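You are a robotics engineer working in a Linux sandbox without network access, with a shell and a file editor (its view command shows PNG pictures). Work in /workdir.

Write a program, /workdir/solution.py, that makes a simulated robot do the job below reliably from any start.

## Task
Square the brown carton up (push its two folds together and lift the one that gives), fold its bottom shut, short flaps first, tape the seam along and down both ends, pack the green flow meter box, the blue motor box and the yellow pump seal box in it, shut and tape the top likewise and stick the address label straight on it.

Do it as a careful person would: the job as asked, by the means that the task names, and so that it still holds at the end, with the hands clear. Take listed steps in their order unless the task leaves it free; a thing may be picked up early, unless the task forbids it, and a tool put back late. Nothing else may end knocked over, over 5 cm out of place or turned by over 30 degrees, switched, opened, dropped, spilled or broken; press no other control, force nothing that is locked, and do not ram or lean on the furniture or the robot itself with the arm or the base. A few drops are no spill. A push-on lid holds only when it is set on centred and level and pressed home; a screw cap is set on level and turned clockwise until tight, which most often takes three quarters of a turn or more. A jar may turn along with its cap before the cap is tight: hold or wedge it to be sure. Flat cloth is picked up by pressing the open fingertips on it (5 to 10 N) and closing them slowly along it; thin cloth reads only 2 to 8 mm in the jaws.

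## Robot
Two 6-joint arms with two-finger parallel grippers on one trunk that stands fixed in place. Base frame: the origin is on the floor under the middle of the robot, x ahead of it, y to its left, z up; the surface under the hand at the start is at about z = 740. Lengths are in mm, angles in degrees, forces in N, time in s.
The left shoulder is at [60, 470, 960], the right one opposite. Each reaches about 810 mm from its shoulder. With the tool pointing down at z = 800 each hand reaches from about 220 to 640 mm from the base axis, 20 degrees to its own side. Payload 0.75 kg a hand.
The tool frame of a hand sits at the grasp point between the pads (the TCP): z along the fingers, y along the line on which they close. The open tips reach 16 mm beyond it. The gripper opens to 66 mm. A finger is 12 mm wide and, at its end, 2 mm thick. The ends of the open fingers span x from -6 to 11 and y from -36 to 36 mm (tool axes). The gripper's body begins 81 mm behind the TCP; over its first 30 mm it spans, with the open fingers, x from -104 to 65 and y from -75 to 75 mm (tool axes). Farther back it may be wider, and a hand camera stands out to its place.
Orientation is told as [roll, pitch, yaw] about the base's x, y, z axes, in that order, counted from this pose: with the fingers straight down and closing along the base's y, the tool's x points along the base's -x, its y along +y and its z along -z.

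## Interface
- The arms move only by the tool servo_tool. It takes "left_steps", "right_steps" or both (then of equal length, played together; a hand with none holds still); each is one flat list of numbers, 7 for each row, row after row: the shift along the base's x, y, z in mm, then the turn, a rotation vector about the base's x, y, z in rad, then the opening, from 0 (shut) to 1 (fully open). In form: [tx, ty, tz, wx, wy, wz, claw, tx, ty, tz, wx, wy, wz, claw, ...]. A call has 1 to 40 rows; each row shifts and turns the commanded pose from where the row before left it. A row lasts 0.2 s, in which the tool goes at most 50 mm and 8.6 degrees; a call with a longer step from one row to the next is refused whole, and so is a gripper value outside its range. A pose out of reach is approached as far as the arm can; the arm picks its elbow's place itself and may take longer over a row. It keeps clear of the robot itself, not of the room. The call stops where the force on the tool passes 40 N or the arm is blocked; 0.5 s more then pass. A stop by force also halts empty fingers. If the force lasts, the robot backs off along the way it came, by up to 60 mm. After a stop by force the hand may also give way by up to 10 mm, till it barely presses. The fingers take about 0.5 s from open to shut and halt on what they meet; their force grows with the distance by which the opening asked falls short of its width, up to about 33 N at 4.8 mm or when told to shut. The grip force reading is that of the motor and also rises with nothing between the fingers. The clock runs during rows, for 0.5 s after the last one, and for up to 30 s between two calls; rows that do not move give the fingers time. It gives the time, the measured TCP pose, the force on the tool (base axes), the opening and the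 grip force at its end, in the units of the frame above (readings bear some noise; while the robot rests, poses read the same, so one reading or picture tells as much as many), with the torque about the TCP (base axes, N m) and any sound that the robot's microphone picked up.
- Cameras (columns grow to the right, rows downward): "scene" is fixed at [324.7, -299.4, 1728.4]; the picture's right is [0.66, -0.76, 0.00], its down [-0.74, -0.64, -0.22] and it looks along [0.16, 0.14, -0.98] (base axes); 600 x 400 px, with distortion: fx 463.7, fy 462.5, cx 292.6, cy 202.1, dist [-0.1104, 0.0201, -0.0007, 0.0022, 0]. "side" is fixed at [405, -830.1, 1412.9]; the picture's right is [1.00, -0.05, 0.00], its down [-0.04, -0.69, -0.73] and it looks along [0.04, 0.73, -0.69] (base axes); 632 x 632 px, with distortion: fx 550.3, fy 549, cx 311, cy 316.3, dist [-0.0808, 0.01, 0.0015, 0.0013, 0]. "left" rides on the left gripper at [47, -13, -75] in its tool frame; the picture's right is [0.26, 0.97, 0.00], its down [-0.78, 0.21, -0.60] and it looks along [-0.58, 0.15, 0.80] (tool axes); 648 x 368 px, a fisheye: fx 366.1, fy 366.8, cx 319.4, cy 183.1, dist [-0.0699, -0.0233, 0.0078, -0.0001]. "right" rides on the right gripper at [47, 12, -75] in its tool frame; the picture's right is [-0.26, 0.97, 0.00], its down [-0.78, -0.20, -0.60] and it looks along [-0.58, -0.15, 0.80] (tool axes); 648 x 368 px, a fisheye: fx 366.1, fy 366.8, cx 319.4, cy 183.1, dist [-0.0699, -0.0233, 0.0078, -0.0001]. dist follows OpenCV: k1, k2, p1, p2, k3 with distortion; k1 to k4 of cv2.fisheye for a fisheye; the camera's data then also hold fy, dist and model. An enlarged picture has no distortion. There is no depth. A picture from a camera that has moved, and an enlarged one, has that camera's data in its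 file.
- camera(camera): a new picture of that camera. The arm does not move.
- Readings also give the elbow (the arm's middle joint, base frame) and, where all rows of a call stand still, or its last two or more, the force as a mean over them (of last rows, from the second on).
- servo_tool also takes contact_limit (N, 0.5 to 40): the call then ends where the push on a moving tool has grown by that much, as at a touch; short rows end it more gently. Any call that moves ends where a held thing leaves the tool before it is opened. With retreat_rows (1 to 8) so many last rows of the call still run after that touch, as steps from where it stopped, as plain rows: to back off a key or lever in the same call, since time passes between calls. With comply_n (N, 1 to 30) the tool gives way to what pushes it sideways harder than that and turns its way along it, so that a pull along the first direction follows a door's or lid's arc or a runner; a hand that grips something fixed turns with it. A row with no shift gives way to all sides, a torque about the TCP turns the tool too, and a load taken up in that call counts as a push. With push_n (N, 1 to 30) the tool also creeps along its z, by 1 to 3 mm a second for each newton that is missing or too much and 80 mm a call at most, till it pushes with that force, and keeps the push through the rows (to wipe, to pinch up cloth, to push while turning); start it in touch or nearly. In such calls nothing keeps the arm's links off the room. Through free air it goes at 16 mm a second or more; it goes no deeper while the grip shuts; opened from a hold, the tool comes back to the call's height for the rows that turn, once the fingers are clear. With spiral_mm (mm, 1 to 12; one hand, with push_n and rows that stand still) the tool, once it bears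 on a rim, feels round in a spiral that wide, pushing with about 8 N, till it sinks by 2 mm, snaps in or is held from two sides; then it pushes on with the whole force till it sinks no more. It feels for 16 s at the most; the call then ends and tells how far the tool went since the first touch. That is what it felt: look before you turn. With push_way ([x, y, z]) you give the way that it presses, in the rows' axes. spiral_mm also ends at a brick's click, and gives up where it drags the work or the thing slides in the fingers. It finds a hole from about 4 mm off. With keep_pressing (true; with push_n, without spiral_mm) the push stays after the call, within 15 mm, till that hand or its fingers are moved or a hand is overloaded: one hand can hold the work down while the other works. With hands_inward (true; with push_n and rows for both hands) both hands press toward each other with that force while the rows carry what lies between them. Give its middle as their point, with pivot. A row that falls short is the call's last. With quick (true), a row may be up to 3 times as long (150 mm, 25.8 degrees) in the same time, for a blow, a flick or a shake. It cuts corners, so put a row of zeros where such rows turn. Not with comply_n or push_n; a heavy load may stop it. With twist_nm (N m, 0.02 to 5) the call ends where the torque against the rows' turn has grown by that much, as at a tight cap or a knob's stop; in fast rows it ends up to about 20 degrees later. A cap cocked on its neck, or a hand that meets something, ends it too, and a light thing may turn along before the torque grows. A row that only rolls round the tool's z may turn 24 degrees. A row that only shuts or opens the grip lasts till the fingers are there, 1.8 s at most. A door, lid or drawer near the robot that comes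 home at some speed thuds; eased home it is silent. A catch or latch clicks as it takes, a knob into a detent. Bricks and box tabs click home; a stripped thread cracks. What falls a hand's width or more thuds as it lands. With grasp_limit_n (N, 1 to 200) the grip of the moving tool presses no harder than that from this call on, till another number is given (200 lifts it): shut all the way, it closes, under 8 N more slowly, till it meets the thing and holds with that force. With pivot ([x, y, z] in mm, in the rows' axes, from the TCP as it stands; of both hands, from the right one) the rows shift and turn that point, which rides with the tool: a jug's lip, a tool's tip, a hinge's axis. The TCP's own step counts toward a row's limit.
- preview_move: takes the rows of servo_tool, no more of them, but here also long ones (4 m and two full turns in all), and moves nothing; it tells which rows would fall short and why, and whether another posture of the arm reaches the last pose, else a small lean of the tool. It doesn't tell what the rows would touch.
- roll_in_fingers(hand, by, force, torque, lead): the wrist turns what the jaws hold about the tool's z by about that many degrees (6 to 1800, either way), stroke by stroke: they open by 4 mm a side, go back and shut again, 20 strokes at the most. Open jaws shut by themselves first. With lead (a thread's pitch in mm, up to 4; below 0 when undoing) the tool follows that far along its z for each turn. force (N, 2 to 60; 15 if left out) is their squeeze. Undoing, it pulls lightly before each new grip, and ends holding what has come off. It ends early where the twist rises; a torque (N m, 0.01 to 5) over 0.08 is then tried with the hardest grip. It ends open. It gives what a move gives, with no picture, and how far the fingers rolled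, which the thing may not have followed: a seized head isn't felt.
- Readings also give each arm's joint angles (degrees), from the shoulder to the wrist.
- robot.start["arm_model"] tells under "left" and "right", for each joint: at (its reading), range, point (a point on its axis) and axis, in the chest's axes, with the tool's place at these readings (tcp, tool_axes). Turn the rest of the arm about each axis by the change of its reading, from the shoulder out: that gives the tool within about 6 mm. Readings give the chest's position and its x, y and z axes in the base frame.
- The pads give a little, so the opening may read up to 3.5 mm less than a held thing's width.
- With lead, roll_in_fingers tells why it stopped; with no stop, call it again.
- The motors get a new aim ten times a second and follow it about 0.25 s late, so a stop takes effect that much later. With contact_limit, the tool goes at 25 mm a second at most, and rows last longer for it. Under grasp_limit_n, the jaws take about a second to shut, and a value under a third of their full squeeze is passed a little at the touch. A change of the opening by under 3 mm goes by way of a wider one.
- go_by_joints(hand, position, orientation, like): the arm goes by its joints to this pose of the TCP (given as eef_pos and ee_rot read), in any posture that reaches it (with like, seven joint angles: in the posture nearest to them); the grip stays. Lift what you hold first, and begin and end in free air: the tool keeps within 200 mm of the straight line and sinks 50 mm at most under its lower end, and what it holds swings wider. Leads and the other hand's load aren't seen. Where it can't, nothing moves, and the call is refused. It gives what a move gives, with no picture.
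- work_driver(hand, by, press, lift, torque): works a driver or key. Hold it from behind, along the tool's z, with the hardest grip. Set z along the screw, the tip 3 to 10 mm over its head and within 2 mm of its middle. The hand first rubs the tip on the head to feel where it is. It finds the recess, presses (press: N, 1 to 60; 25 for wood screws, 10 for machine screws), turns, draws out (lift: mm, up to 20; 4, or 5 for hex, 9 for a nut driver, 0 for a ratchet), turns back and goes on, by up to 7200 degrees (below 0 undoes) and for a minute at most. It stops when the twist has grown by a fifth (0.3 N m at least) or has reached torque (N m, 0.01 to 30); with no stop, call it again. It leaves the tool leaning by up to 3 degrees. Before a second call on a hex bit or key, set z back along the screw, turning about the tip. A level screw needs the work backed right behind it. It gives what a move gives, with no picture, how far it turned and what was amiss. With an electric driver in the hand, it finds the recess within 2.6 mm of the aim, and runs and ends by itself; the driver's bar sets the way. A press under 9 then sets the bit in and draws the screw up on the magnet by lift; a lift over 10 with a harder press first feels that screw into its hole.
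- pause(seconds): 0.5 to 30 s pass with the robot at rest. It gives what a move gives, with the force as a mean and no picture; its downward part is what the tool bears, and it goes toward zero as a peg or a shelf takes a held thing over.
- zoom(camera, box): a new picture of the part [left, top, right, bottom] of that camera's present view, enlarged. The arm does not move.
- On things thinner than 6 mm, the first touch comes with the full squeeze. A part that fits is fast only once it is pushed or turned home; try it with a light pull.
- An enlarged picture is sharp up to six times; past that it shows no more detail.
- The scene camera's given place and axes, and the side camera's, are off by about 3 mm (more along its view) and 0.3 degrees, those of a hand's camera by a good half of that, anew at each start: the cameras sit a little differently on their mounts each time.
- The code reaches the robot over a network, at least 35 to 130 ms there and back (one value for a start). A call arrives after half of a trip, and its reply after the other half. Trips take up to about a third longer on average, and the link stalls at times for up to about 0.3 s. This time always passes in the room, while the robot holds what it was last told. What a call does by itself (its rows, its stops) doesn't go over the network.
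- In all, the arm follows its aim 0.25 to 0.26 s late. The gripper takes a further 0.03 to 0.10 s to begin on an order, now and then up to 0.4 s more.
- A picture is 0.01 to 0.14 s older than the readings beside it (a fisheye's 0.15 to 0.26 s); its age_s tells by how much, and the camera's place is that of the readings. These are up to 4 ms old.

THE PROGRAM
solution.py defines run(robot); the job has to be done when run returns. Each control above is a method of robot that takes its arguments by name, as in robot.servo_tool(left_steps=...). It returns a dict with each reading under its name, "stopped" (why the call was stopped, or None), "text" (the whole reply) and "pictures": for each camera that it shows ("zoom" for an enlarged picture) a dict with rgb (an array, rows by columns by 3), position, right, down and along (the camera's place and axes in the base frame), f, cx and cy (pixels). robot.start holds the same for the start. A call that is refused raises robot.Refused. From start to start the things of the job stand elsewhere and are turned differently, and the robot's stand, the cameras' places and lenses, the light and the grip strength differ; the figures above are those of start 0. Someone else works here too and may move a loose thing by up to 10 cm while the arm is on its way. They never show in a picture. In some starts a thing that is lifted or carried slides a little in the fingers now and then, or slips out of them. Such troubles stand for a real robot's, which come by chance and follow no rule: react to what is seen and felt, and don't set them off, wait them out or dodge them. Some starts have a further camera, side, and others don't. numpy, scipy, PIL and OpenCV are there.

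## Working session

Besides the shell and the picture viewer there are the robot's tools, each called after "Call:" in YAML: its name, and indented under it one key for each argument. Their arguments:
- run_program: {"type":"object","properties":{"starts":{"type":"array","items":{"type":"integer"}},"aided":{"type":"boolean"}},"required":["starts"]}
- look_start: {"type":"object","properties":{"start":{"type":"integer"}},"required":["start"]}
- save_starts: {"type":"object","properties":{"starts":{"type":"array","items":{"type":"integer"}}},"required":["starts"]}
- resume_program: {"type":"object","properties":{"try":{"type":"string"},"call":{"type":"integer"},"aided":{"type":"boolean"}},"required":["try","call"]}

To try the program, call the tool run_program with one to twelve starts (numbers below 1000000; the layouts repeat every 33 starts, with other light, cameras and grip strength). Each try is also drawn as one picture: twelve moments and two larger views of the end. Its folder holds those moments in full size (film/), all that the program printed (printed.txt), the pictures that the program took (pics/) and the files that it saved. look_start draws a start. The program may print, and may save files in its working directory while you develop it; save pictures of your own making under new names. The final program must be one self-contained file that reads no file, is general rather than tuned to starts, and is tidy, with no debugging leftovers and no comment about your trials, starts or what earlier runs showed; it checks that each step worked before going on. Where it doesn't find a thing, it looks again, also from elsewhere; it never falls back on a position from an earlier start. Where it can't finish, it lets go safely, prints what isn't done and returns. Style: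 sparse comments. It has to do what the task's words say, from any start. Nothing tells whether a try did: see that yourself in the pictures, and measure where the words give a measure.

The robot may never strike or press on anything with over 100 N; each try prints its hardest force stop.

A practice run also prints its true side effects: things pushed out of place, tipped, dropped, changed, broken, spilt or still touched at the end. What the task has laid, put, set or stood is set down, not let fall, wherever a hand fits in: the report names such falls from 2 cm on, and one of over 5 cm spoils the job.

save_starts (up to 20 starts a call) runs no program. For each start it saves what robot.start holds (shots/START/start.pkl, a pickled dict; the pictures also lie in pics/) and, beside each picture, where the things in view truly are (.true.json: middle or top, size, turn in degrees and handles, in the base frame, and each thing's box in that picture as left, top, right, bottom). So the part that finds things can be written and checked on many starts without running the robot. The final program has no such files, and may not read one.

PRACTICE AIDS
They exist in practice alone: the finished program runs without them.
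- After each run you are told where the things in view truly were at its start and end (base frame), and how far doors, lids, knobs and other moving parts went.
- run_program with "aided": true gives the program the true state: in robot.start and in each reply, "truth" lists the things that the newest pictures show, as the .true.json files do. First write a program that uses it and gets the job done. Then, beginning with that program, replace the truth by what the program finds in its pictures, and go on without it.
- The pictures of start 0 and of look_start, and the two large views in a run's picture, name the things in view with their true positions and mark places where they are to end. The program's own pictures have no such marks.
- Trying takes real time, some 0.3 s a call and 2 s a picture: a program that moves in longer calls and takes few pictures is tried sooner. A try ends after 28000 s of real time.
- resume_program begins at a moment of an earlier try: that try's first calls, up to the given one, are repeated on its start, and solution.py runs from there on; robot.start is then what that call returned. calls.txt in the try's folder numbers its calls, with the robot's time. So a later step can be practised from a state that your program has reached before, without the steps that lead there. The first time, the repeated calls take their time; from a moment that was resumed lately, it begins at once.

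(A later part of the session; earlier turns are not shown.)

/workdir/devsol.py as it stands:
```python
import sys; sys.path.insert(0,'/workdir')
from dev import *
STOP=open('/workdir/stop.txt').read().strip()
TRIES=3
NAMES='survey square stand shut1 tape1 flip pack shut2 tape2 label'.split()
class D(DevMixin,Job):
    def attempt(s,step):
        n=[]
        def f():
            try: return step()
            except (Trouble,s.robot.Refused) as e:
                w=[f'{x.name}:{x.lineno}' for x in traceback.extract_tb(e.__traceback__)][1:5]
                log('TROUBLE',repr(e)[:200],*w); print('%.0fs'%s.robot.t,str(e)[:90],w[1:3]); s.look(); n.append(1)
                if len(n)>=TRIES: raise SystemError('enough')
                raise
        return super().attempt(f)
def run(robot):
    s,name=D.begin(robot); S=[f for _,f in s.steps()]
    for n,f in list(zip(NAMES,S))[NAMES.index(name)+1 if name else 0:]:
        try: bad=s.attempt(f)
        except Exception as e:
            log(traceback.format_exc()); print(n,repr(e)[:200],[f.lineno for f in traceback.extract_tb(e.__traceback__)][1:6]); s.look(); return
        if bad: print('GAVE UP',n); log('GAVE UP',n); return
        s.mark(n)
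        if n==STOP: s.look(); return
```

```bash
cd /workdir; cat src/e_eyes.py src/g_flat.py; : > inject.txt
```

```text
# ---------------------------------------------------------------- looking and finding the way

class Eyes(Arms):
    def __init__(self, robot):
        super().__init__(robot)
        self.mounts = {name: np.zeros(6) for name in robot.start["pictures"]}
        self.greys = {}
        self.things = {}

    def placed(self, view, mount, error=None):
        if view.name not in HANDS:
            return view.told @ nudge(mount)
        arm = getattr(self, view.name)
        return arm.fk(view.q + arm.bias(view.levers, error)) @ view.lens @ nudge(mount)

    def view(self, name):
        view = View(name, self.robot.camera(camera=name)["pictures"][name], self.greys.get(name))
        for arm in self.both:
            if arm.hand == name:
                view.q, view.levers, view.lens = arm.q, arm.levers(arm.q), arm.fk(arm.q).inverse() @ view.told
        view.pose = self.placed(view, self.mounts[name])
        for arm in self.both:
            tool, joints, _ = arm.chain(arm.actual)
            for part in fingers(arm.width) + BODY * (name != arm.hand):
                view.hide(tool.world(part))
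            for ends in (joints[1:3], joints[2:4]) * (name != arm.hand):
                view.hide(np.vstack([cuboid((66, 66, 66), end).reshape(-1, 3) for end in ends]))
        return view

    def look(self, *arms):
        return [self.view(name) for name in [*sorted(set(self.mounts) - set(HANDS)), *(arm.hand for arm in arms)]]

    @staticmethod
    def steepest(views):
        return [max(views, key=lambda view: unit(view.pose.p - (430, -200, TABLE))[2])]

    def obstacles(self, *without):
        return [PLATFORM, BACK] + [block for name, block in self.things.items() if name not in without]

    def room(self, arm, route, blocks):
        """The least gap that the hand keeps on its way through these joint angles."""
        cloud, gap = arm.cloud(), 1e3
        for q0, q1 in zip(route, route[1:]):
            for q in np.linspace(q0, q1, int(np.abs(q1 - q0).max() / 4) + 2)[1:]:
                gap = min(gap, clearance(arm.fk(q).world(cloud), blocks))
        return gap

    @staticmethod
    def fits(arm, pose, blocks, width=JAW, bend=1):
        """The gap that the hand has at this pose; far below zero where the arm does not reach."""
        q = arm.ik(pose, bend)
        if q is None or arm.stretch(pose) > REACH - 8 or abs(q[4]) < 15 or arm.slack(q) < 3:
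            return -1e3
        return clearance(pose.world(arm.cloud(width)), blocks)

    def route(self, arm, goal, *without):
        """Joint angles that lead to the goal, over the things and clear of the other hand."""
        start, other = arm.joints, self.right if arm is self.left else self.left
        blocks = self.obstacles(*without) + [TABLE_TOP, Block(other.pose @ Pose((-28, 0, -110)), (190, 160, 250))]
        need = min(20, *(clearance(arm.fk(q).world(arm.cloud()), blocks) - 4 for q in (start, goal)))
        ups = [[arm.ik(arm.lean(arm.fk(q) + Z * up), np.sign(q[4])) for up in (70, 130, 185, 240)] for q in (start, goal)]
        routes = [[]] + [[q] for pair in zip(*ups) for q in pair] + [list(pair) for pair in zip(*ups)]
        routes += [[a, REST * (1, 1, 1, 1, np.sign(goal[4]), 1), b] for a, b in zip(*ups)]
        best = None
        for via in (r for r in routes if all(q is not None for q in r)):
            gap = self.room(arm, [start] + via + [goal], blocks)
            if gap >= need:
                return via + [goal]
            best = max(best or (gap, via), (gap, via), key=lambda r: r[0])
        if best[0] < min(need, 0):
            raise Trouble("the %s hand has no free way to %s" % (arm.hand, arm.fk(goal).p.round()))
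        return best[1] + [goal]

    def travel(self, left=None, right=None, without=(), **options):
        routes = {}
        for arm, aim in zip(self.both, (left, right)):
            if aim:
                goal = arm.ik(arm.lean(aim.pose, REACH), np.sign(arm.joints[4]))
                if goal is None:
                    raise Trouble("the %s hand cannot reach %s" % (arm.hand, aim.pose.p.round()))
                routes[arm] = self.route(arm, goal, *without)
                arm.opening = arm.opening if aim.width is None else aim.width
        self.sweep(routes, **options)

    def send(self, arm, aim, *without, **options):
        self.travel(**{arm.hand: aim}, without=without, **options)

    def rest(self, *arms):
        routes = {arm: self.route(arm, REST) for arm in arms or self.both if np.abs(arm.joints - REST).max() > 4}
        if routes:
            self.sweep(routes)

    def outlooks(self, arm, target, count):
        """Postures on the arm's own side, as unlike as can be, in which its camera faces the target."""
        found = []
        for x, y, z, roll in itertools.product((230, 330, 430, 530), (100, 220, 340), (980, 1070, 1160),
                                               (-70, -35, 0, 35, 70)):
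            eye = vec(x, -70 - arm.side * y, z)
            along = unit(target - eye)
            pose = Pose(eye, turn(along, roll) @ axes(along, -Z)) @ arm.lens.inverse()
            q, cloud = arm.ik(pose), pose.world(arm.cloud())
            if q is None or q[4] < 20 or np.abs(q[3::2]).max() > 115 or q[1] < -30 or norm(target - eye) > 560:
                continue
            own_side = (-arm.side * (cloud[:, 1] + 70)).min() > 25
            if own_side and cloud[:, 2].min() > self.skyline() + 50 and cloud[:, 0].max() < 640:
                found.append(q)
        chosen = [arm.joints]
        while found and len(chosen) <= count:
            chosen.append(max(found, key=lambda q: min(norm((q - c) * (1.5, 1.5, 1.5, 1, 1, 0.5)) for c in chosen)))
        tour = chosen[:1]
        while len(tour) < len(chosen):
            tour.append(min((q for q in chosen if not any(q is t for t in tour)), key=lambda q: norm(q - tour[-1])))
        return tour[1:]

    def skyline(self):
        return max([TABLE + 95] + [block.pose.p[2] + block.size[2] / 2 for block in self.things.values()])

    def search(self, finder, where, what):
        """What the finder makes of the fixed cameras' pictures, else of the hands' from several places."""
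        views = self.look()
        found = finder(views)
        for arm in sorted(self.both, key=lambda a: norm(a.shoulder - where)) if found is None else ():
            for q in self.outlooks(arm, where, 3):
                self.sweep({arm: self.route(arm, q)})
                found = finder([self.view(arm.hand)] + views)
                if found is not None:
                    break
            self.rest(arm)
            if found is not None:
                return found
            views = self.look()
        found = finder(views) if found is None else found
        if found is None:
            raise Trouble("cannot find " + what)
        return found

    def calibrate(self, views, flat, boxes):
        """Finds the errors of the arms and of the cameras' mounts that make all views of the things agree."""
        spread = {name: [1.5] * 3 + [0.2] * 3 + [2, 1, 1, 3.5, 3, 3.5] + [2] * 4 if name in HANDS
                  else [3, 3, 6, 0.3, 0.3, 0.3] for name in self.mounts}
        ends = np.cumsum([4 + 3 * len(boxes)] + [len(s) for s in spread.values()])
        part = {name: slice(a, b) for name, a, b in zip(spread, ends, ends[1:])}

        def model(x):
            return lying_model(x) + [box_model(colour, box.size, x[4 + 3 * i:])[0]
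                                     for i, (colour, box) in enumerate(boxes.items())]

        def placed(x, view):
            return self.placed(view, *np.split(x[part[view.name]], [6]))

        guess = np.r_[flat, [n for box in boxes.values() for n in (*box.pose.p[:2], box.pose.yaw)]]
        found = fit(views, model, np.r_[guess, np.zeros(ends[-1] - ends[0])],
                    [10, 10, 2, 0.1] + [10, 10, 5] * len(boxes) + sum(spread.values(), []),
                    (60, 45, 34, 24, 16, 10, 6, 5, 4), placed)
        if found.share < 0.75:
            return False
        for name in self.mounts:
            self.mounts[name] = found.x[part[name]][:6]
            self.greys[name] = tuple(np.median([v.grey[i] for v in views if v.name == name], 0) for i in (0, 1))
        for arm in self.both:
            arm.error = found.x[part[arm.hand]][6:]
            arm.anchor()
        return found

# ---------------------------------------------------------------- squaring the carton up

MIDDLE = Pose((SHORT, 0, 0))     # of the flat carton, from the middle of the wall that it lies on
NEARER = -25                     # where along the folds the fingers touch
SEAM = -30                       # the seam's heading while the carton is worked on


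def lying_block(base, angle=0, margin=0, height=None):
    run, rise = 2 * SHORT * cos(angle), 2 * SHORT * sin(angle) + 2 * CARD
    return Block(base @ Pose((run / 2, 0, rise / 2)),
                 (2 * (LONG + CARD + margin) + abs(run), 2 * (LONG_HINGE + FLAP + margin), height or rise))


def left_fold(base, gap=0, up=0, force=NONE):
    """The edge of the shut fingertips against the lower layer."""
    return tips(base(-LONG - 1.5 - gap, NEARER, 1.3 + up), down(base.yaw, 40, 90), 0, force)


def right_fold(base, angle, gap=0, up=0, force=NONE):
    """The corner of the shut fingertips between the layers."""
    point = base(LONG + 2 * SHORT * cos(angle) + 5.4 + gap, NEARER, 2 * SHORT * sin(angle) + 0.9 + up)
    return tips(point, down(base.yaw + 180, 26), 0, force)


def cradle(base, angle, gap=0, up=0, push=0, press=0):
    """One open finger lies on the upper wall, the other hooks behind the rising fold."""
    height = 2 * SHORT * sin(angle) - 11
    along = 2 * SHORT * cos(angle) - 4
    if angle > 60:
        along = max(along, ((height - CARD) * cos(angle) + CARD) / sin(angle))
    R = down(base.yaw + 180, 16, -90)
    return tips(base(LONG + along + gap, NEARER, height + up) + R[:, 1] * JAW / 2, R, JAW, -base.u * push - Z * press)


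def flap_pinch(pose, angle, out=0, pitch=6):
    """At the bottom flap of the lying carton's upper wall."""
    hinge = pose(SHORT * cos(angle), SHORT * sin(angle) + CARD / 2, LONG_HINGE + 45 + out)
    return Pose(hinge, turn(pose.u, -pitch) @ pose.R @ down(180))


class Opener(Packer):
    def see_lying(self, *angles):
        def finder(views):
            spread = (20, 20, 6, 12 if max(angles) > FLAT else 0.5)
            found = best_fit(views, lying_model, [(*self.base.p[:2], self.base.yaw, a) for a in angles], spread)
            if found.share < 0.6 and max(angles) > FLAT:
                guesses = [(x - SHORT * cos(a) * cos(yaw), y - SHORT * cos(a) * sin(yaw), yaw, a) for a in angles
                           for x, y, yaw in brown_places(views, TABLE + SHORT * sin(a), self.base.yaw) if yaw < -40]
                found = best_fit(views, lying_model, guesses + [found.x], spread, spans=(50, 40, 30, 20, 12, 7, 4))
            if found.share > 0.6 and found.length > 350:
                return found.x
            return find_flat(views) if min(angles) <= FLAT else None

        x, y, yaw, self.angle = self.search(finder, self.base.p, "the carton")
        self.base = level(x, y, TABLE, yaw)
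        self.things["carton"] = lying_block(self.base, self.angle)

    def approach_lying(self, **aims):
        """Takes the hands to the lying carton, and makes sure that it is still there."""
        self.travel(**aims)
        found = fit(self.look(), lying_model, (*self.base.p[:2], self.base.yaw, self.angle), (20, 20, 6, 1))
        if found.length > 200 and (found.share < 0.5 or norm(found.x[:2] - self.base.p[:2]) > 12):
            raise Trouble("the carton has moved")

    def fixtures(self):
        return self.obstacles("carton", *BOXES)

    def flat_room(self, base):
        block = lying_block(base, height=150)
        return min(block.gap(thing.points()) for thing in self.fixtures()[2:])

    def unease(self, base):
        """How badly the flat carton lies for being opened."""
        blocks = self.fixtures()
        leaning = Block(base @ Pose((-LONG - 35, 0, 60)), (70, 2 * (LONG_HINGE + FLAP), 120))
        gaps = [self.flat_room(base), leaning.gap(self.things["label"].points()) / 2 + 14,
                self.fits(self.left, left_fold(base, -14).pose, blocks, 0),
                self.fits(self.left, left_fold(base, 14).pose, blocks, 0),
                self.fits(self.right, right_fold(base, FLAT, 12).pose, blocks, 0),
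                self.fits(self.right, cradle(base, 16, 25).pose, blocks),
                self.fits(self.right, flap_pinch(lying(base, 90), 90), blocks, 0)]
        away = norm((base.p[:2] - (420, -150)) * (1, 0.5)) + 3 * abs(base.yaw + 90)
        return away + 10 * sum(max(0, 14 - gap) for gap in gaps)

    def work_block(self, work=None):
        return Block((work or self.work) @ Pose((0, 0, 92)), (2 * LONG + 15, 2 * SHORT + 90, 184))

    def work_zone(self, work):
        return Block(work @ Pose((15, 5, 0)), (330, 260, 300))

    def crowding(self, work):
        """How badly the standing carton would be placed here."""
        blocks, hands = self.fixtures(), squeeze(work + Z * TOP, 184, 2 * PIVOT, gap=25)
        gaps = [self.work_zone(work).gap(block.points()) + 14 for block in blocks[2:]]
        gaps += [self.fits(arm, hands[arm.hand].pose, blocks, hands[arm.hand].width) for arm in self.both]
        return norm(work.p[:2] - (400, -120)) + 5 * sum(max(0, 14 - gap) for gap in gaps)

    def choose_places(self):
        places = [level(x, y, TABLE, yaw) for x in range(390, 451, 15) for y in range(-210, 11, 15)
                  for yaw in (-100, -90, -80)]
        self.opening_place = min(places, key=self.unease)
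        if self.unease(self.base) < self.unease(self.opening_place) + 35:
            self.opening_place = self.base
        self.work = min((level(x, y, TABLE, SEAM) for x in (385, 400, 415) for y in (-130, -120, -105)),
                        key=self.crowding)

    def drag_path(self):
        """Poses of the flat carton on its way to where it is opened: shifted, turned, shifted."""
        start, end = self.base @ MIDDLE, self.opening_place @ MIDDLE
        need = min(10, self.flat_room(self.base) - 1, self.flat_room(self.opening_place) - 1)
        paths = [[start, end]] + [[start, level(x, y, TABLE, start.yaw), level(x, y, TABLE, end.yaw), end]
                                  for x in range(340, 461, 30) for y in range(-300, -89, 30)]

        def steps(path):
            poses = path[:1]
            for a, b in zip(path, path[1:]):
                n = int(max(norm(b.p - a.p) / 25, abs(wrap(b.yaw - a.yaw)) / 8)) + 1
                poses += [a.toward(b, t) for t in np.arange(1, n + 1) / n]
            return [pose @ MIDDLE.inverse() for pose in poses]

        def cost(path):
            length = sum(norm(b.p - a.p) for a, b in zip(path, path[1:]))
            return length + 20 * max(0, need - min(map(self.flat_room, steps(path))))

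        return steps(min(paths, key=cost))

    def zones(self):
        place = self.opening_place
        return [lying_block(base, 0, 18, 300) for base in self.drag_path()] + [
            Block(place @ Pose((-LONG - 80, NEARER, 0)), (160, 100, 300)), self.work_zone(self.work),
            Block(place, (300, 310, 300))]

    def drag(self):
        """Two hands turn and shift the flat carton. Where the left does not reach it, the right shifts it alone."""
        def on(arm, spot, width):
            return self.pressing(arm, [base(*spot, 10) for base in path], width, "carton")

        was, path = self.base, self.drag_path()
        ways = dict(left=max((on(self.left, (-75, v), 0) for v in (0, 50, -50, 100, -100)), key=len),
                    right=on(self.right, (205, 0), 0))
        if min(map(len, ways.values())) < min(3, len(path)):
            shift = (self.opening_place @ MIDDLE).p - (was @ MIDDLE).p
            path = [was + shift * t for t in np.linspace(0, 1, 9)]
            path = list(itertools.takewhile(lambda base: self.flat_room(base) > min(5, self.flat_room(was) - 6), path))
            ways = dict(right=on(self.right, (SHORT, 0), JAW))
        count = min(map(len, ways.values()))
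        if count < 2:
            raise Trouble("no hand can shift the flat carton")
        self.approach_lying(**{hand: Aim(way[0].pose + Z * 40, way[0].width) for hand, way in ways.items()})
        self.slide({hand: way[:count] for hand, way in ways.items()}, 7)
        self.base = path[count - 1]

    def line_up(self):
        for _ in range(6):
            self.choose_places()
            self.clear_space(self.zones())
            if self.opening_place is self.base:
                return
            self.drag()
            self.things["carton"] = lying_block(self.base, FLAT)
            self.rest()
            self.see_lying(FLAT)
        if self.unease(self.base) > 250:
            raise Trouble("the flat carton does not come to where it can be opened")

    def pop(self, rise, force):
        """Pushes the two folds together and lifts the right one. False if the carton does not open."""
        base, (left, right) = self.base, self.both
        self.approach_lying(left=left_fold(base, 12, 35), right=right_fold(base, FLAT, 10, 30))
        self.glide(left_fold(base, 9, 12), right_fold(base, FLAT, 7, 5), within=2.5)
        self.move(left_fold(base, 9, 0, -Z * 5), right_fold(base, 0, 7, 1.7, -Z * 4), speed=40)
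        rise += right.pose.p[2] - right.goal.p[2]
        aim = right_fold(base, FLAT, 5, rise)
        for _ in range(5):
            self.fly(right, aim, speed=40)
            if abs(right.pose.p[2] - aim.pose.p[2]) < 1:
                break
        base = base - base.u * 9

        def both(angle, push):
            line = unit(right_fold(base, angle).pose.p - left_fold(base).pose.p)
            return dict(left=left_fold(base, 0, 0, line * push - Z * 5), right=right_fold(base, angle, 0, rise, -line * push))

        self.go(right, [both(FLAT, 0)["right"], both(FLAT, 3)["right"]], speed=30)
        self.move(**series([both(FLAT, 5), both(FLAT, 8), both(FLAT + 1, 11), both(FLAT + 2, force)]), speed=30)
        span = norm(right.tip - left.tip)
        self.move(**series([both(angle, force) for angle in (7, 12, 20, 30)]), speed=50)
        gives = norm(right.tip - left.tip) < span - 6
        self.move(**series([both(*step) for step in ((42, 10), (55, 8), (42, 5), (30, 3)) * gives + ((20, 2),)]), speed=80)
        self.move(left_fold(base, 0, 0, -Z * 4), [right_fold(base, 12, 8), right_fold(base, 12, 22, 8)], speed=80)
        self.fly(right, right_fold(base, 14, 22, 75))
        self.base = base
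        self.see_lying(FLAT, 18)
        return self.angle > 9

    def overbend(self):
        """Leans the walls over as far as they go and holds them there, so that they spring back to square."""
        base, angle = self.base, self.angle
        steps = [a for a in (40, 60, 75, 88) if a > angle + 8]
        if angle < 70 and norm(self.left.tip - left_fold(base).pose(0, 0, TIP)) > 20:
            self.send(self.left, left_fold(base, 12, 35))
            self.fly(self.left, left_fold(base, 6, 8), within=3)
        self.approach_lying(right=cradle(base, angle, 14, 50))
        if angle < 70:
            self.go(self.left, left_fold(base, 0, 0, base.u * 2 - Z * 5))
        self.fly(self.right, cradle(base, angle, 14, 8), within=3)
        self.go(self.right, [cradle(base, angle, 10), cradle(base, angle, 0, 0, 2, 2)], speed=50)
        for a in steps:
            self.go(self.right, cradle(base, a, 0, 0, 3, np.interp(a, (40, 88), (2, 9))), speed=60)
        if angle < 70:
            away = left_fold(base, 40, 60)
            self.fly(self.left, [away, Aim(away.pose - base.u * 80 + Z * 100)])
        for a in (100, 115, 128, 136):
            self.go(self.right, cradle(base, a, 0, 0, 4, 12), speed=50)
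        self.wait(12)
        self.go(self.right, [cradle(base, a, 0, 0, 0, f) for a, f in ((120, 8), (105, 6), (92, 3))], speed=70)
        self.fly(self.right, [cradle(base, 84, 4), cradle(base, 84, 10, 60)], speed=70)
        self.angle = 86
        self.things["carton"] = lying_block(base, self.angle)
        self.rest()
        self.see_lying(86, 60, 20)

    def square_up(self):
        self.see_lying(FLAT, 18, 60, 86)
        for rise, force in ((-1.5, 15), (-3.5, 19), (0, 19), (-2.5, 21)) if self.angle < 9 else ():
            self.see_lying(FLAT)
            self.line_up()
            if self.pop(rise, force):
                break
            self.glide(left_fold(self.base, 20, 60))
            self.rest()
        for _ in range(3):
            if 9 < self.angle < 83:
                self.overbend()
        if self.angle < 78:
            raise Trouble("the carton does not open and stay square")

    def lift_by_flap(self):
        """Takes the lying carton by a bottom flap and stands it on its open top flaps."""
        arm, start = self.right, lying(self.base, self.angle)
        pinch = flap_pinch(start, self.angle)
        self.approach_lying(right=Aim(flap_pinch(start, self.angle, 62, 18) + Z * 6, 40))
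        self.fly(arm, Aim(flap_pinch(start, self.angle, 58, 16)), within=3)
        self.go(arm, Aim(pinch), speed=80)
        if not 0.5 < self.grip(arm, 0) < 7:
            self.grip(arm, 40)
            raise Trouble("the right hand missed the carton's flap")
        self.held[arm] = "carton", None
        self.stand(self.work + Z * (LONG_HINGE + FLAP), (0, 0, 0, 0))
        grasp = start.inverse() @ flap_pinch(start, self.angle, 0, 0)
        end = self.work @ level(0, 0, LONG_HINGE + FLAP, 180)
        corners, swing = carton().reshape(-1, 3), wrap(end.yaw - start.yaw + 90) - 90
        aims = []
        for pitch, share in ((0, 0), (15, 0.02), (30, 0.06), (50, 0.14), (70, 0.24), (90, 0.4), (90, 0.7), (90, 1)):
            R = turn(Z, swing * share) @ self.base.R @ turn(X, 90 - pitch)
            x, y, _ = start.p + (end.p - start.p) * min(1, share * 1.5)
            aims.append(Aim(Pose((x, y, TABLE + 28 - (corners @ R[2]).min()), R) @ grasp))
        self.fly(arm, aims, speed=110)
        self.go(arm, Aim(end @ grasp, None, -Z * 2), speed=50)
        self.release(arm, 30)
        self.fly(arm, [Aim(end @ grasp + Z * 5), Aim(end @ grasp + Z * 85)], speed=100)
```

```bash
cd /workdir; echo square > stop.txt; cp devsol.py solution.py; cat src/d_things.py | sed -n 1,174p
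```

```text
# ---------------------------------------------------------------- the things

LONG, SHORT, CARD, FLAP = 105.0, 80.0, 3.5, 81.5     # half the inner length and width, thickness, flap length
LONG_HINGE, SHORT_HINGE = 50.5, 47.2                 # above the middle of the walls
TOP, END = LONG_HINGE + CARD, LONG + CARD            # the outer faces
FLAT = 2.3                                           # the angle between the walls of the flat carton
BOXES = {"green": (95.0, 48.0, 38.0), "yellow": (75.0, 52.0, 28.0), "blue": (50.0, 50.0, 40.0)}
LABEL, FEEDER_TOP = (100.0, 76.0), TABLE + 75
ROLL, ROLLER, HANDLE, WHEEL = vec(36.5, 9.5, 0), vec(141.5, -50.5, 0), vec(-90.5, -17, 0), 12.0
PLATFORM = Block(Pose((-115, 0, 700)), (600, 1400, 270))
BACK = Block(Pose((665, 0, TABLE), turn(Y, 20)) @ Pose((50, 0, 140)), (100, 2000, 280))
EDGE = 285.0                                         # the table begins no farther away than this
TABLE_TOP = Block(Pose((700, 0, TABLE - 100)), (1000, 3000, 200))


def carton(shear=0, upper=(0, 0, 0, 0), lower=(0, 0, 0, 0)):
    """Outer faces about the middle of the walls. Flaps, inward from upright: +v, far, -v, near; None leaves one out."""
    side = vec(sin(shear), cos(shear), 0) * SHORT
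    corners = [side - X * LONG, side + X * LONG, X * LONG - side, -X * LONG - side]
    quads = []
    for i, (a, b) in enumerate(zip(corners, corners[1:] + corners[:1])):
        along = unit(b - a)
        out = np.cross(Z, along)
        hinge = SHORT_HINGE if i % 2 else LONG_HINGE
        quads.append(vec(a - Z * hinge, b - Z * hinge, b + Z * hinge, a + Z * hinge) + out * CARD)
        for up, angle in ((Z, upper[i]), (-Z, lower[i])):
            if angle is not None:
                flap, face = (up * cos(angle) - out * sin(angle)) * FLAP, out * cos(angle) + up * sin(angle)
                c, d = a + along * 2, b - along * 2
                quads.append(vec(c, d, d + flap, c + flap) + up * hinge + face * CARD)
    return np.array(quads)


def panels(pose, flaps, inward=False):
    """The walls and upper flaps as blocks, thickened away from the side on which the hand is."""
    blocks = []
    for quad in pose.world(carton(0, flaps, (None,) * 4)):
        along, up = quad[1] - quad[0], quad[3] - quad[0]
        R = axes(np.cross(along, up), up)
        blocks.append(Block(Pose(quad.mean(0) - R[:, 2] * (-20 if inward else 20 - CARD), R), (norm(along), norm(up), 40)))
    return blocks


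def lying(base, angle):
    """The middle of a carton that lies on the wall whose middle is over base, its bottom flaps toward -v."""
    return base @ Pose((SHORT * cos(angle), 0, CARD + SHORT * sin(angle)), turn(X, 90))


def disc(middle, radius, height):
    ring = vec(*[(cos(a), sin(a), 0) for a in range(0, 361, 20)]) * radius + middle
    up = Z * height / 2
    sides = [(a - up, b - up, b + up, a + up) for a, b in zip(ring, ring[1:])]
    return vec(*sides, *[(middle + s, *(ring[i:i + 3] + s)) for i in range(0, 18, 2) for s in (up, -up)])


WEB = vec([[84, 32, -25], [131, -56, -25], [131, -56, 25], [84, 32, 25]])
GUN = [(disc(ROLL + Z * 26, 36, 2), "red"), (cuboid((125, 24, 28), HANDLE), "red"),
       (np.vstack([disc(ROLL, 53, 50), disc(ROLLER, WHEEL, 50), WEB]), "tape")]

# the gun on its wrong face, its back or its roller; how far and over which edge it is tipped toward its right face
Lie = namedtuple("Lie", "pose tip edge")
FALLEN = [Lie(Pose((0, 0, -2), turn(Y, -4) @ turn(X, 180)), 80, -62),
          Lie(Pose((0, 0, 20), turn(Y, -21) @ turn(X, -90)), 60, -29),
          Lie(Pose((0, 0, 18), turn(Y, -6) @ turn(X, 90)), -60, 29)]
FLAT_GUN = Lie(Pose(NONE), 0, 0)


def gun_model(pose):
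    return [(pose.world(quads), colour) for quads, colour in GUN]


def box_model(colour, size, x):
    return [(level(x[0], x[1], TABLE + size[2] / 2, x[2]).world(cuboid(size)), colour)]


def lying_model(x):
    return [(lying(level(x[0], x[1], TABLE, x[2]), x[3]).world(carton(90 - x[3])), "brown")]


def label_model(x):
    return [(level(*x).world(cuboid((*LABEL, 0))[:1]), "white")]


def best_fit(views, model, guesses, spread, **options):
    return max((fit(views, model, guess, spread, **options) for guess in guesses), key=lambda f: f.share * f.length)


def each_and_all(views):
    return [views] + [[view] for view in sorted(views, key=lambda v: v.pose.w[2])] * (len(views) > 1)


def fit_box(views, colour, guesses, likely):
    """The box on whichever face fits best, and its fit."""
    a, b, c = BOXES[colour]
    fits = [(best_fit(views, lambda x: box_model(colour, size, x), guesses, (20, 20, 25)), size)
            for size in ((a, b, c), (a, c, b), (b, c, a))]
    found, size = max(fits, key=lambda f: f[0].share + 0.2 * (f[1] == tuple(likely)))
    return Block(level(*found.x[:2], TABLE + size[2] / 2, found.x[2]), size), found


def find_box(views, colour, near=None):
    """The box as a Block, or None."""
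    for some in each_and_all(views) * bool(near):
        found = fit(some, lambda x: box_model(colour, near.size, x), (*near.pose.p[:2], near.pose.yaw), (20, 20, 20))
        if found.share > 0.7 and found.length > 90:
            return Block(level(*found.x[:2], near.pose.p[2], found.x[2]), near.size)
    for some in each_and_all(views):
        for _, middle, _, yaw in [p for p in blobs(some, colour, TABLE + 25, 7) if 500 < p[0] < 14000][:2]:
            box, found = fit_box(some, colour, [(*middle, yaw + d) for d in range(0, 180, 30)], BOXES[colour])
            if found.share > 0.55 and found.length > 90:
                return box
    return None


def find_flat(views):
    """x, y, yaw and wall angle of the flat carton, or None."""
    for some in each_and_all(views):
        patches = [p for narrow in (3, 25) for p in blobs(some, "brown", TABLE + 8, 3, narrow)[:1] if p[0] > 25000]
        for _, middle, _, yaw in patches:
            yaws = [wrap(yaw + d + 70, 180) - 70 for d in (0, -15, 15, 90)]
            guesses = [(middle[0] - 80 * cos(a), middle[1] - 80 * sin(a), a, FLAT) for a in yaws]
            found = best_fit(views, lying_model, guesses, (40, 40, 20, 0.5), spans=(50, 40, 30, 20, 12, 7, 4))
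            if found.share > 0.55 and found.length > 450:
                return found.x
    return None


def brown_places(views, z, yaw):
    """Guesses of x, y and yaw from the large brown patches in each picture."""
    return [(*middle, yaw + d) for view in views for area, middle, _, _ in blobs([view], "brown", z, 3)[:1]
            for d in (0, -25, 25, -55, 55, 90) if area > 15000]


def find_gun(views, near=None):
    """The pose of the lying tape gun, or None. With near, only there."""
    for some in each_and_all(views):
        guesses = [(*near.p[:2], near.yaw)] if near else [
            (*(middle - (turn(Z, a) @ ROLL)[:2]), a) for area, middle, sides, _ in blobs(some, "red", TABLE + 56, 3)[:3]
            if area > 1500 and sides[0] < 100 for a in range(-180, 180, 15)]
        if guesses:
            found = best_fit(some, lambda x: gun_model(level(x[0], x[1], TABLE + 29, x[2])), guesses, (20, 20, 15))
            pose = level(found.x[0], found.x[1], TABLE + 29, found.x[2])
            handle = seen(some, "red", pose.world(grid(np.arange(-140, -35, 10), [HANDLE[1]], 14)))
            if found.share > 0.45 and found.length > 200 and np.nansum(handle) > 2.5:
                return pose
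    return None


def find_fallen_gun(views):
    """Where the gun lies and in which of its other ways, or None."""
    for some in each_and_all(views):
        fits = []
        for lie in FALLEN:
            handle = lie.pose(*HANDLE)
            for area, middle, sides, yaw in blobs(some, "red", TABLE + 35 + handle[2], 3)[:4]:
                if area > 1200 and sides[0] > 70:
                    guesses = [(*(middle - (turn(Z, a) @ handle)[:2]), a) for a in (yaw, yaw + 180)]
                    fits.append((best_fit(some, lambda x: gun_model(level(*x[:2], TABLE + 29, x[2]) @ lie.pose)[1:],
                                          guesses, (25, 25, 15), spans=(40, 24, 16, 10, 6, 4, 4)), lie))
        found, lie = max(fits, key=lambda f: f[0].share * f[0].length, default=(Fit(None, 0, 0), None))
        if found.share > 0.45 and found.length > 250:
            return level(*found.x[:2], TABLE + 29, found.x[2]), lie
    return None


def find_label(views):
    """The label on its feeder, with u pointing into the feeder, or None."""
    for some in each_and_all(views):
        for _, middle, _, yaw in [p for p in blobs(some, "white", FEEDER_TOP, 9) if 4000 < p[0] < 10500][:3]:
            found = best_fit(some, label_model, [(*middle, FEEDER_TOP, yaw + d) for d in (0, 90)], (15, 15, 0.5, 15))
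            if found.share > 0.6 and found.length > 200:
                return level(*found.x[:3], wrap(found.x[3], 180))
    return None
```

Call:
run_program:
  starts: [185]
  aided: true

```text
start 185: the program ran to its end; ended at 520 s after 275 calls; force stops 0; side effects: none; picture: runs/090_start185/film.png
truly, at the start (base frame, mm): brown carton middle [442.0, -60.0, 742.0], turned -100.0 degrees; green flow meter box middle [382.0, 138.0, 759.0], turned 157.0 degrees; brown carton inside top [398.0, -53.0, 823.0], turned -100.0 degrees; blue motor box middle [358.0, 354.0, 760.0], turned -173.0 degrees; yellow pump seal box middle [541.0, 172.0, 754.0], turned 107.0 degrees; address label middle [666.0, 225.0, 815.0], turned -96.0 degrees; brown carton left bottom flap middle [360.0, -20.0, 748.0], turned to 0.0 degrees (shut 90.0, open 0.0); brown carton front bottom flap middle [352.0, -44.0, 742.0], turned to 0.0 degrees (shut 90.0, open 0.0); brown carton back bottom flap middle [324.0, -202.0, 751.0], turned to 0.0 degrees (shut 90.0, open 0.0); brown carton left wall middle [446.0, -36.0, 748.0], turned to 2.0 degrees (shut 90.0, open 0.0); brown carton back wall middle [413.0, -218.0, 751.0], turned to 178.0 degrees (shut 90.0, open 0.0); brown carton right bottom flap middle [323.0, -227.0, 745.0], turned to -0.0 degrees (shut 90.0, open 0.0); brown carton left top flap middle [532.0, -51.0, 748.0], turned to 0.0 degrees (shut 90.0, open 0.0); brown carton front top flap middle [532.0, -77.0, 742.0], turned to 0.0 degrees (shut 90.0, open 0.0); brown carton back top flap middle [503.0, -234.0, 751.0], turned to 0.0 degrees (shut 90.0, open 0.0); label feeder middle [699.0, 222.0, 777.0], turned -96.0 degrees
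truly, at the end (base frame, mm): brown carton middle [442.0, -60.0, 742.0], turned -100.0 degrees; green flow meter box middle [382.0, 138.0, 759.0], turned 157.0 degrees; brown carton inside top [398.0, -53.0, 823.0], turned -100.0 degrees; blue motor box middle [358.0, 354.0, 760.0], turned -173.0 degrees; yellow pump seal box middle [541.0, 172.0, 754.0], turned 107.0 degrees; address label middle [666.0, 225.0, 815.0], turned -96.0 degrees; red tape gun middle [528.0, -487.0, 769.0], turned 3.0 degrees
truly, parts that move: brown carton left bottom flap turns from 90 (shut) to 0 (open) degrees: 0 at the start, 0 to 0 on the way, 0 at the end; brown carton front bottom flap turns from 90 (shut) to 0 (open) degrees: 0 at the start, 0 to 0 on the way, 0 at the end; brown carton back bottom flap turns from 90 (shut) to 0 (open) degrees: 0 at the start, 0 to 0 on the way, 0 at the end; brown carton left wall turns from 90 (shut) to 0 (open) degrees: 2 at the start, 2 to 2 on the way, 2 at the end; brown carton back wall turns from 90 (shut) to 0 (open) degrees: 178 at the start, 178 to 178 on the way, 178 at the end; brown carton right bottom flap turns from 90 (shut) to 0 (open) degrees: -0 at the start, -0 to -0 on the way, -0 at the end; brown carton left top flap turns from 90 (shut) to 0 (open) degrees: 0 at the start, 0 to 0 on the way, 0 at the end; brown carton front top flap turns from 90 (shut) to 0 (open) degrees: 0 at the start, 0 to 0 on the way, 0 at the end
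252s the boxes stay in the way ['line_up:1393', 'clear_space:1199']
449s the boxes stay in the way ['line_up:1393', 'clear_space:1199']
GAVE UP square
```

```bash
cd /workdir; cp main.py solution.py; cut -c1-260 runs/090_start185/log.txt | grep -v "^  File\|^    " | head -70; cat dry.py; cat sub.py py
```

```text
#1 4s survey:2184 L 318 590 1044 e -2 -1 -1 r0 w66 f9 | R 318 -590 1044 e -1 0 -1 r0 w66 f8 | C 442 -60 742 y-100 
#6 8s survey:2191 L 259 216 1095 e 0 1 0 r0 w66 f8 | R 425 -347 1006 e 0 1 1 r0 w66 f9 | c 428 -139 746 y-100 t0 lw=2 
#10 14s survey:2191 L 428 205 1009 e 1 0 0 r0 w66 f9 | R 434 -345 1008 e -0 -0 -1 r0 w66 f9 | c 428 -139 746 y-100 t0 lw=2 
#14 17s survey:2191 L 425 110 1080 e -2 -1 1 r0 w66 f21 | R 272 -245 1005 e -1 -0 -1 r0 w66 f8 | c 428 -139 746 y-100 t0 lw=2 
#18 21s survey:2191 L 350 10 1075 e 1 0 -2 r0 w66 f14 | R 434 -146 983 e 0 -0 -2 r1 w66 f10 | c 428 -139 746 y-100 t0 lw=2 
#22 26s survey:2191 L 436 209 1005 e -0 1 1 r1 w66 f9 | R 508 -149 1075 e 2 -1 5 r1 w66 f16 | c 428 -139 746 y-100 t0 lw=2 
#27 38s survey:2191 L 353 220 1090 e -1 1 -1 r1 w66 f6 | R 355 -255 1081 e -2 1 -4 r1 w66 f5 | c 428 -139 746 y-100 t0 lw=2 
#31 42s survey:2191 L 280 11 998 e 0 -2 -0 r1 w66 f6 | R 277 -250 1005 e 0 -0 1 r1 w66 f5 | c 428 -139 746 y-100 t0 lw=2 
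#35 52s survey:2194 L 318 590 1044 e -0 -1 1 r1 w66 f3 | R 318 -590 1044 e -0 1 -3 r0 w66 f8 | C 442 -60 742 y-100 
  lying 442 -61 -100 2 | C 442 -60 742 y-100
MARK survey 48 t 61
  lying 442 -61 -100 2 | C 442 -60 742 y-100
  lying 442 -61 -100 2 | C 442 -60 742 y-100
#55 70s pick:1120 L 420 121 841 e -1 0 1 r0 w66 f7 | c 428 -139 746 y-100 t0 lw=2 
#59 78s carry:1174 L 318 590 1044 e -0 1 -2 r1 w66 f9 | C 442 -60 742 y-100 
#62 86s pick:1120 L 420 121 841 e -1 -1 3 r1 w66 f20 | c 428 -139 746 y-100 t0 lw=2 
#66 94s carry:1174 L 318 590 1044 e -0 2 -2 r0 w66 f9 | C 442 -60 742 y-100 
#69 102s pick:1120 L 420 121 841 e -1 -0 1 r0 w66 f19 | c 428 -139 746 y-100 t0 lw=2 
#73 109s carry:1174 L 318 590 1044 e 1 1 -2 r1 w66 f9 | C 442 -60 742 y-100 
#76 117s pick:1120 L 420 121 841 e -0 -1 1 r0 w66 f18 | c 428 -139 746 y-100 t0 lw=2 
#80 125s carry:1174 L 318 590 1044 e -0 1 -1 r0 w66 f8 | C 442 -60 742 y-100 
#83 133s pick:1120 L 420 121 841 e -1 -2 3 r0 w66 f13 | c 428 -139 746 y-100 t0 lw=2 
#87 141s carry:1174 L 318 590 1044 e 1 2 -2 r1 w66 f9 | C 442 -60 742 y-100 
#90 150s pick:1120 L 420 121 841 e -1 -1 2 r0 w66 f19 | c 428 -139 746 y-100 t0 lw=2 
#94 157s carry:1174 L 318 590 1044 e -0 1 -2 r1 w66 f10 | C 442 -60 742 y-100 
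#97 165s pick:1120 L 420 121 841 e -0 -1 2 r0 w66 f20 | c 428 -139 746 y-100 t0 lw=2 
#101 173s carry:1174 L 318 590 1044 e 0 2 -2 r0 w66 f9 | C 442 -60 742 y-100 
#104 181s pick:1120 L 420 121 841 e 0 -1 2 r0 w66 f11 | c 428 -139 746 y-100 t0 lw=2 
#108 188s carry:1174 L 318 590 1044 e 0 1 -1 r0 w66 f9 | C 442 -60 742 y-100 
#111 197s pick:1120 L 420 121 841 e -0 -1 2 r0 w66 f20 | c 428 -139 746 y-100 t0 lw=2 
#115 204s carry:1174 L 318 590 1044 e -1 2 -2 r0 w66 f8 | C 442 -60 742 y-100 
#118 212s pick:1120 L 420 121 841 e 0 -2 2 r1 w66 f19 | c 428 -139 746 y-100 t0 lw=2 
#122 220s carry:1174 L 318 590 1044 e -1 1 -2 r0 w66 f8 | C 442 -60 742 y-100 
#125 228s pick:1120 L 420 121 841 e -0 -1 2 r0 w66 f19 | c 428 -139 746 y-100 t0 lw=2 
#129 236s carry:1174 L 318 590 1044 e 1 1 -1 r0 w66 f9 | C 442 -60 742 y-100 
#132 244s pick:1120 L 420 121 841 e -2 -2 1 r0 w66 f20 | c 428 -139 746 y-100 t0 lw=2 
#136 252s carry:1174 L 318 590 1044 e 1 2 -1 r0 w66 f9 | C 442 -60 742 y-100 
TROUBLE Trouble('the boxes stay in the way') square_up:1464 line_up:1393 clear_space:1199
#139 253s recover:2236 R 318 -590 1044 e -0 -0 5 r1 w66 f5 | C 442 -60 742 y-100 
  lying 442 -61 -100 2 | C 442 -60 742 y-100
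  lying 442 -61 -100 2 | C 442 -60 742 y-100
#146 264s pick:1120 L 420 121 841 e -2 -1 2 r0 w66 f19 | c 428 -139 746 y-100 t0 lw=2 
#150 271s carry:1174 L 318 590 1044 e 1 3 -3 r0 w66 f10 | C 442 -60 742 y-100 
#153 280s pick:1120 L 420 121 841 e -1 -1 2 r1 w66 f20 | c 428 -139 746 y-100 t0 lw=2 
#157 287s carry:1174 L 318 590 1044 e -0 1 -1 r0 w66 f9 | C 442 -60 742 y-100 
#160 296s pick:1120 L 420 121 841 e 0 -2 1 r0 w66 f3 | c 428 -139 746 y-100 t0 lw=2 
#164 303s carry:1174 L 318 590 1044 e -0 2 -1 r1 w66 f9 | C 442 -60 742 y-100 
#167 312s pick:1120 L 420 121 841 e -2 -1 2 r0 w66 f15 | c 428 -139 746 y-100 t0 lw=2 
#171 319s carry:1174 L 318 590 1044 e 0 1 -3 r1 w66 f10 | C 442 -60 742 y-100 
#174 328s pick:1120 L 420 121 841 e -1 -1 2 r0 w66 f20 | c 428 -139 746 y-100 t0 lw=2 
#178 336s carry:1174 L 318 590 1044 e 1 1 -1 r1 w66 f9 | C 442 -60 742 y-100 
#181 345s pick:1120 L 420 121 841 e -2 -1 1 r1 w66 f18 | c 428 -139 746 y-100 t0 lw=2 
#185 352s carry:1174 L 318 590 1044 e 1 2 -2 r0 w66 f9 | C 442 -60 742 y-100 
#188 361s pick:1120 L 420 121 841 e -1 -1 2 r0 w66 f20 | c 428 -139 746 y-100 t0 lw=2 
#192 368s carry:1174 L 318 590 1044 e 1 1 -2 r1 w66 f8 | C 442 -60 742 y-100 
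#195 377s pick:1120 L 420 121 841 e -1 -2 2 r0 w66 f19 | c 428 -139 746 y-100 t0 lw=2 
#199 384s carry:1174 L 318 590 1044 e -0 2 -2 r1 w66 f9 | C 442 -60 742 y-100 
#202 393s pick:1120 L 420 121 841 e -1 -1 2 r0 w66 f18 | c 428 -139 746 y-100 t0 lw=2 
#206 400s carry:1174 L 318 590 1044 e 0 2 -2 r1 w66 f8 | C 442 -60 742 y-100 
#209 410s pick:1120 L 420 121 841 e -0 -2 1 r1 w66 f20 | c 428 -139 746 y-100 t0 lw=2 
#213 417s carry:1174 L 318 590 1044 e 1 1 -3 r1 w66 f8 | C 442 -60 742 y-100 
#216 426s pick:1120 L 420 121 841 e -0 -1 2 r0 w66 f14 | c 428 -139 746 y-100 t0 lw=2 
#220 433s carry:1174 L 318 590 1044 e -1 2 -2 r0 w66 f8 | C 442 -60 742 y-100 
#223 442s pick:1120 L 420 121 841 e 0 -2 3 r0 w66 f20 | c 428 -139 746 y-100 t0 lw=2 
#227 449s carry:1174 L 318 590 1044 e -1 1 -1 r0 w66 f8 | C 442 -60 742 y-100 
TROUBLE Trouble('the boxes stay in the way') square_up:1464 line_up:1393 clear_space:1199
  lying 442 -61 -100 2 | C 442 -60 742 y-100
  lying 442 -61 -100 2 | C 442 -60 742 y-100
#236 459s pick:1120 L 420 121 841 e -0 -1 1 r0 w66 f19 | c 428 -139 746 y-100 t0 lw=2 
#240 467s carry:1174 L 318 590 1044 e 1 2 -1 r0 w66 f9 | C 442 -60 742 y-100 
from dev import *
import dev
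LAY=pickle.load(open('/workdir/lay.pkl','rb'))
def parts(a):
    n=[('rail',(-22,28,-76,76,-110,-78)),('cube',(28,62,-24,24,-96,-74)),('mount',(-114,-60,-27,27,-132,-94)),('arm',(-70,-22,-20,20,-138,-115)),('wrist',(-33,33,-33,33,-230,-110))]
    o={k:Block(a.pose@Pose(np.reshape(v,(3,2)).mean(1)),np.diff(np.reshape(v,(3,2))).ravel()) for k,v in n}; w=a.opening/2
    for z in (4,-20,-44,-66):
        t=min(1,(16-z)/72)
        for sg in(1,-1): o[f'fin{z}{sg}']=Block(a.pose@Pose((0,sg*(w+1+14*t),z)),(12+44*t,2+28*t,24))
    if len(a.carried) and a.weight:
        G=a.pose@a.gunpose; o.update({k:Block(G@p.pose,p.size*(.9,.9,1)) for k,p in GUN_PARTS.items()})
    return o
def hands(a,b):
    A,B=parts(a),parts(b); PA={k:v.points() for k,v in A.items()}; PB={k:v.points() for k,v in B.items()}
    return min((min(A[i].gap(PB[j]),B[j].gap(PA[i])),f':{i[:5]}/{j[:5]}') for i in A for j in B if norm(A[i].pose.p-B[j].pose.p)<200) if any(norm(x.pose.p-y.pose.p)<200 for x in A.values() for y in B.values()) else (99,'')
main.find_gun=lambda views,near=None:near
SEED=int(os.environ.get('S',0))
class Fake:
    Refused=ValueError
    def __init__(s,k): s.start=pickle.load(open(f'/workdir/shots/{k}/start.pkl','rb'))
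class Dry(Job):
    verbose=False
    def setup(s,k):
        s.right.gunpose=GUN_GRASP.inverse(); s.k=k; s.t=0; s.notes=[]; s.lay=LAY[k]; s.picks=''
    def caller(s):
        st=sys._getframe(2)
        while st.f_back and st.f_code.co_name in('move','go','glide','fly','sweep','travel','send','grip','rest','play','hop'): st=st.f_back
        return f'{st.f_code.co_name}:{st.f_lineno}'
    def play(s,tracks,**o):
        n=len(next(iter(tracks.values()))); s.t+=n*.2+.6; worst={}
        for i in range(n):
            for a,t in tracks.items():
                a.command(t[i][0],t[i][2]); a.q=t[i][0]; a.told=a.fk(a.q); a.width=a.opening=t[i][1]
            if i%2 and i<n-1: continue
            for a in tracks:
                P=a.pose.world(a.cloud()); b=s.left if a is s.right else s.right
                G={k:x.gap(P) for k,x in {**s.things,'plat':PLATFORM,'back':BACK,'table':TABLE_TOP}.items() if k!='unknown'}
                
                if norm(a.pose.p-b.pose.p)<450 and os.environ.get('H'):
                    g,nm=hands(a,b); G['hand'+nm]=g-6
                for k,g in G.items(): worst[a.hand[0]+'-'+k]=min(g,worst.get(a.hand[0]+'-'+k,1e3))
        c=s.caller(); f=c.split(':')[0]
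        bad={k:round(g) for k,g in worst.items() if g<2 and not('carton' in k and f not in('take_label','pick','take_gun','return_gun','bend_wrist','clear_space','carry','pack','line_up','shut')) and not('table' in k and g>-2.5)
             and not(f in('pick','put','release','slide') and k[2:] in BOXES and (g>-2 or n==2)) and not(f in('take_gun','put_gun','slide_gun') and k[2:] in('handle','table'))}
        if bad: s.notes.append(f'{c} {bad}')
        if s.verbose: print(c,n,*[f'{a.hand[0]} {I(a.pose.p)} q {I(a.q)} |' for a in tracks],bad or '')
        s.heard='snap' if f=='lay_strip' and s.carton.local(s.right.pose(*s.right.nose))[0]<-215 else 'rip'*9
        return True
    def grip(s,a,w):
        super().grip(a,w); f=sys._getframe(1); n=f.f_code.co_name
        if n=='pick': s.picks+=f" {a.hand[0].upper()}{f.f_locals['colour'][0]}{pitch_of(f.f_locals['grasp']):.0f}"
        return {'pick':lambda:girth(f.f_locals['box'],f.f_locals['grasp'])-1.5,'take_gun':lambda:22,'lift_by_flap':lambda:3}.get(n,lambda:w)()
    def hop(s,a,q): a.q=q; a.told=a.fk(q); a.anchor()
    def wait(s,t): s.t+=t
    def look(s,*a): return []
    def search(s,finder,where,what): return {'the tape gun':getattr(s,'gun',None),'the label':getattr(s,'label',None)}[what]
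    def see_box(s,c,v): return s.things[c]
    def see_gun(s,*a): return 0
    def stuck_label(s): return s.carton@LABEL_PLACE
    def label_in_hand(s,h): return Pose(NONE)
    def see_carton(s,*a,**k): pass
    def fit_carton(s,v): return main.Fit(None,1,1000),s.carton
    def approach_lying(s,**aims): s.travel(**aims)
    def taped(s,b,glare=True): return glare
    def see_lying(s,*angles,arms=()):
        s.angle=18 if angles==(FLAT,18) else s.angle if len(angles)==4 else 87 if 86 in angles else FLAT; s.things['carton']=lying_block(s.base,s.angle)
    def survey(s):
        L=s.lay; s.angle=FLAT; s.rest(); s.base=level(*L['flat'][:2],TABLE,L['flat'][2]); s.see_lying(FLAT); s.things.update(L['boxes'])
        s.lay_gun(L['gun'] or level(470,-620,769,10)); s.lay_label(L['label'])
        s.rng=np.random.default_rng([s.k,SEED])
        for _ in range(50*bool(SEED)):
            c=list(BOXES)[s.rng.integers(3)]; b=s.things[c]; n=Block(level(*(b.pose.p+turn(Z,s.rng.uniform(0,360))@X*s.rng.uniform(30,100)),b.pose.yaw+s.rng.normal()*15),b.size)
            if clearance(n.points(),s.obstacles(c))>8 and n.pose.p[0]>EDGE+20 and n.pose.p[1]<340: s.things[c]=n; break
    def plan_packing(s,c):
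        p=super().plan_packing(c)
        if p: s.picks+=' [%.0f]'%min(s.fits(s.right,p.place@p.grasp+Z*up,s.obstacles(c,'carton')+panels(s.carton,s.flaps),p.opening) for up in(0,25,50))
        return p
    def put(s,a,place,*r):
        s.picks+='>'+I(place.p[:2]).replace(' ',','); c=s.held[a][0]; super().put(a,place,*r)
        if SEED: b=s.things[c]; s.things[c]=Block(level(*(b.pose.p+s.rng.normal(size=3)*(3,3,0)),b.pose.yaw+s.rng.normal()*3),b.size)
    def roll_over(s):
        super().roll_over()
        if SEED: s.stand(level(*(s.carton.p+s.rng.normal(size=3)*(6,6,0)),s.carton.yaw+s.rng.normal()*2),s.flaps)
    def move(s,left=None,right=None,**o):
        for a,w in zip(s.both,(left,right)):
            for x in (w if isinstance(w,list) else [w] if w else []):
                if a.stretch(x.pose)>REACH+10: s.notes.append(f'{s.caller()} {a.hand} stretch {a.stretch(x.pose):.0f}')
        return super().move(left,right,**o)
    def slide(s,w,f):
        s.picks+=' slide'+''.join(h[0] for h in w); super().slide(w,f)
    def dragx(s):
        s.picks+=' drag'; super().drag()
if __name__=='__main__':
    ks=[int(a) for a in sys.argv[1:]] or range(33); Dry.verbose=bool(os.environ.get('V'))
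    for k in ks:
        s=Dry(Fake(k)); s.setup(k); t0=time.time(); end='ok'
        for name,step in s.steps():
            try: step()
            except Trouble as e: end=f'{name}: {e} @ {traceback.extract_tb(e.__traceback__)[1].name}:{[f.lineno for f in traceback.extract_tb(e.__traceback__)[1:4]]}'; break
        op=getattr(s,'opening_place',s.base)
        print(k,f'{s.t:.0f}s',I([*op.p[:2],op.yaw]),s.picks[:150],'=>',end); 
        for n in list(dict.fromkeys(s.notes))[:int(os.environ.get('N',8))]: print('     ',n)
def sub(p,a,b,n=1):
    p='/workdir/src/'+[f for f in __import__('os').listdir('/workdir/src') if f[0]==p][0]
    s=open(p).read(); assert a in s,(p,a); open(p,'w').write(s.replace(a,b) if n==0 else s.replace(a,b,n))
def between(p,a,b,new):
    p='/workdir/src/'+[f for f in __import__('os').listdir('/workdir/src') if f[0]==p][0]
    s=open(p).read(); i=s.index(a); j=s.index(b,i) if b else len(s); open(p,'w').write(s[:i]+new+s[j:])
#!/bin/bash
PYTHONPATH=/workdir:$PYTHONPATH exec python3 "$@"
```

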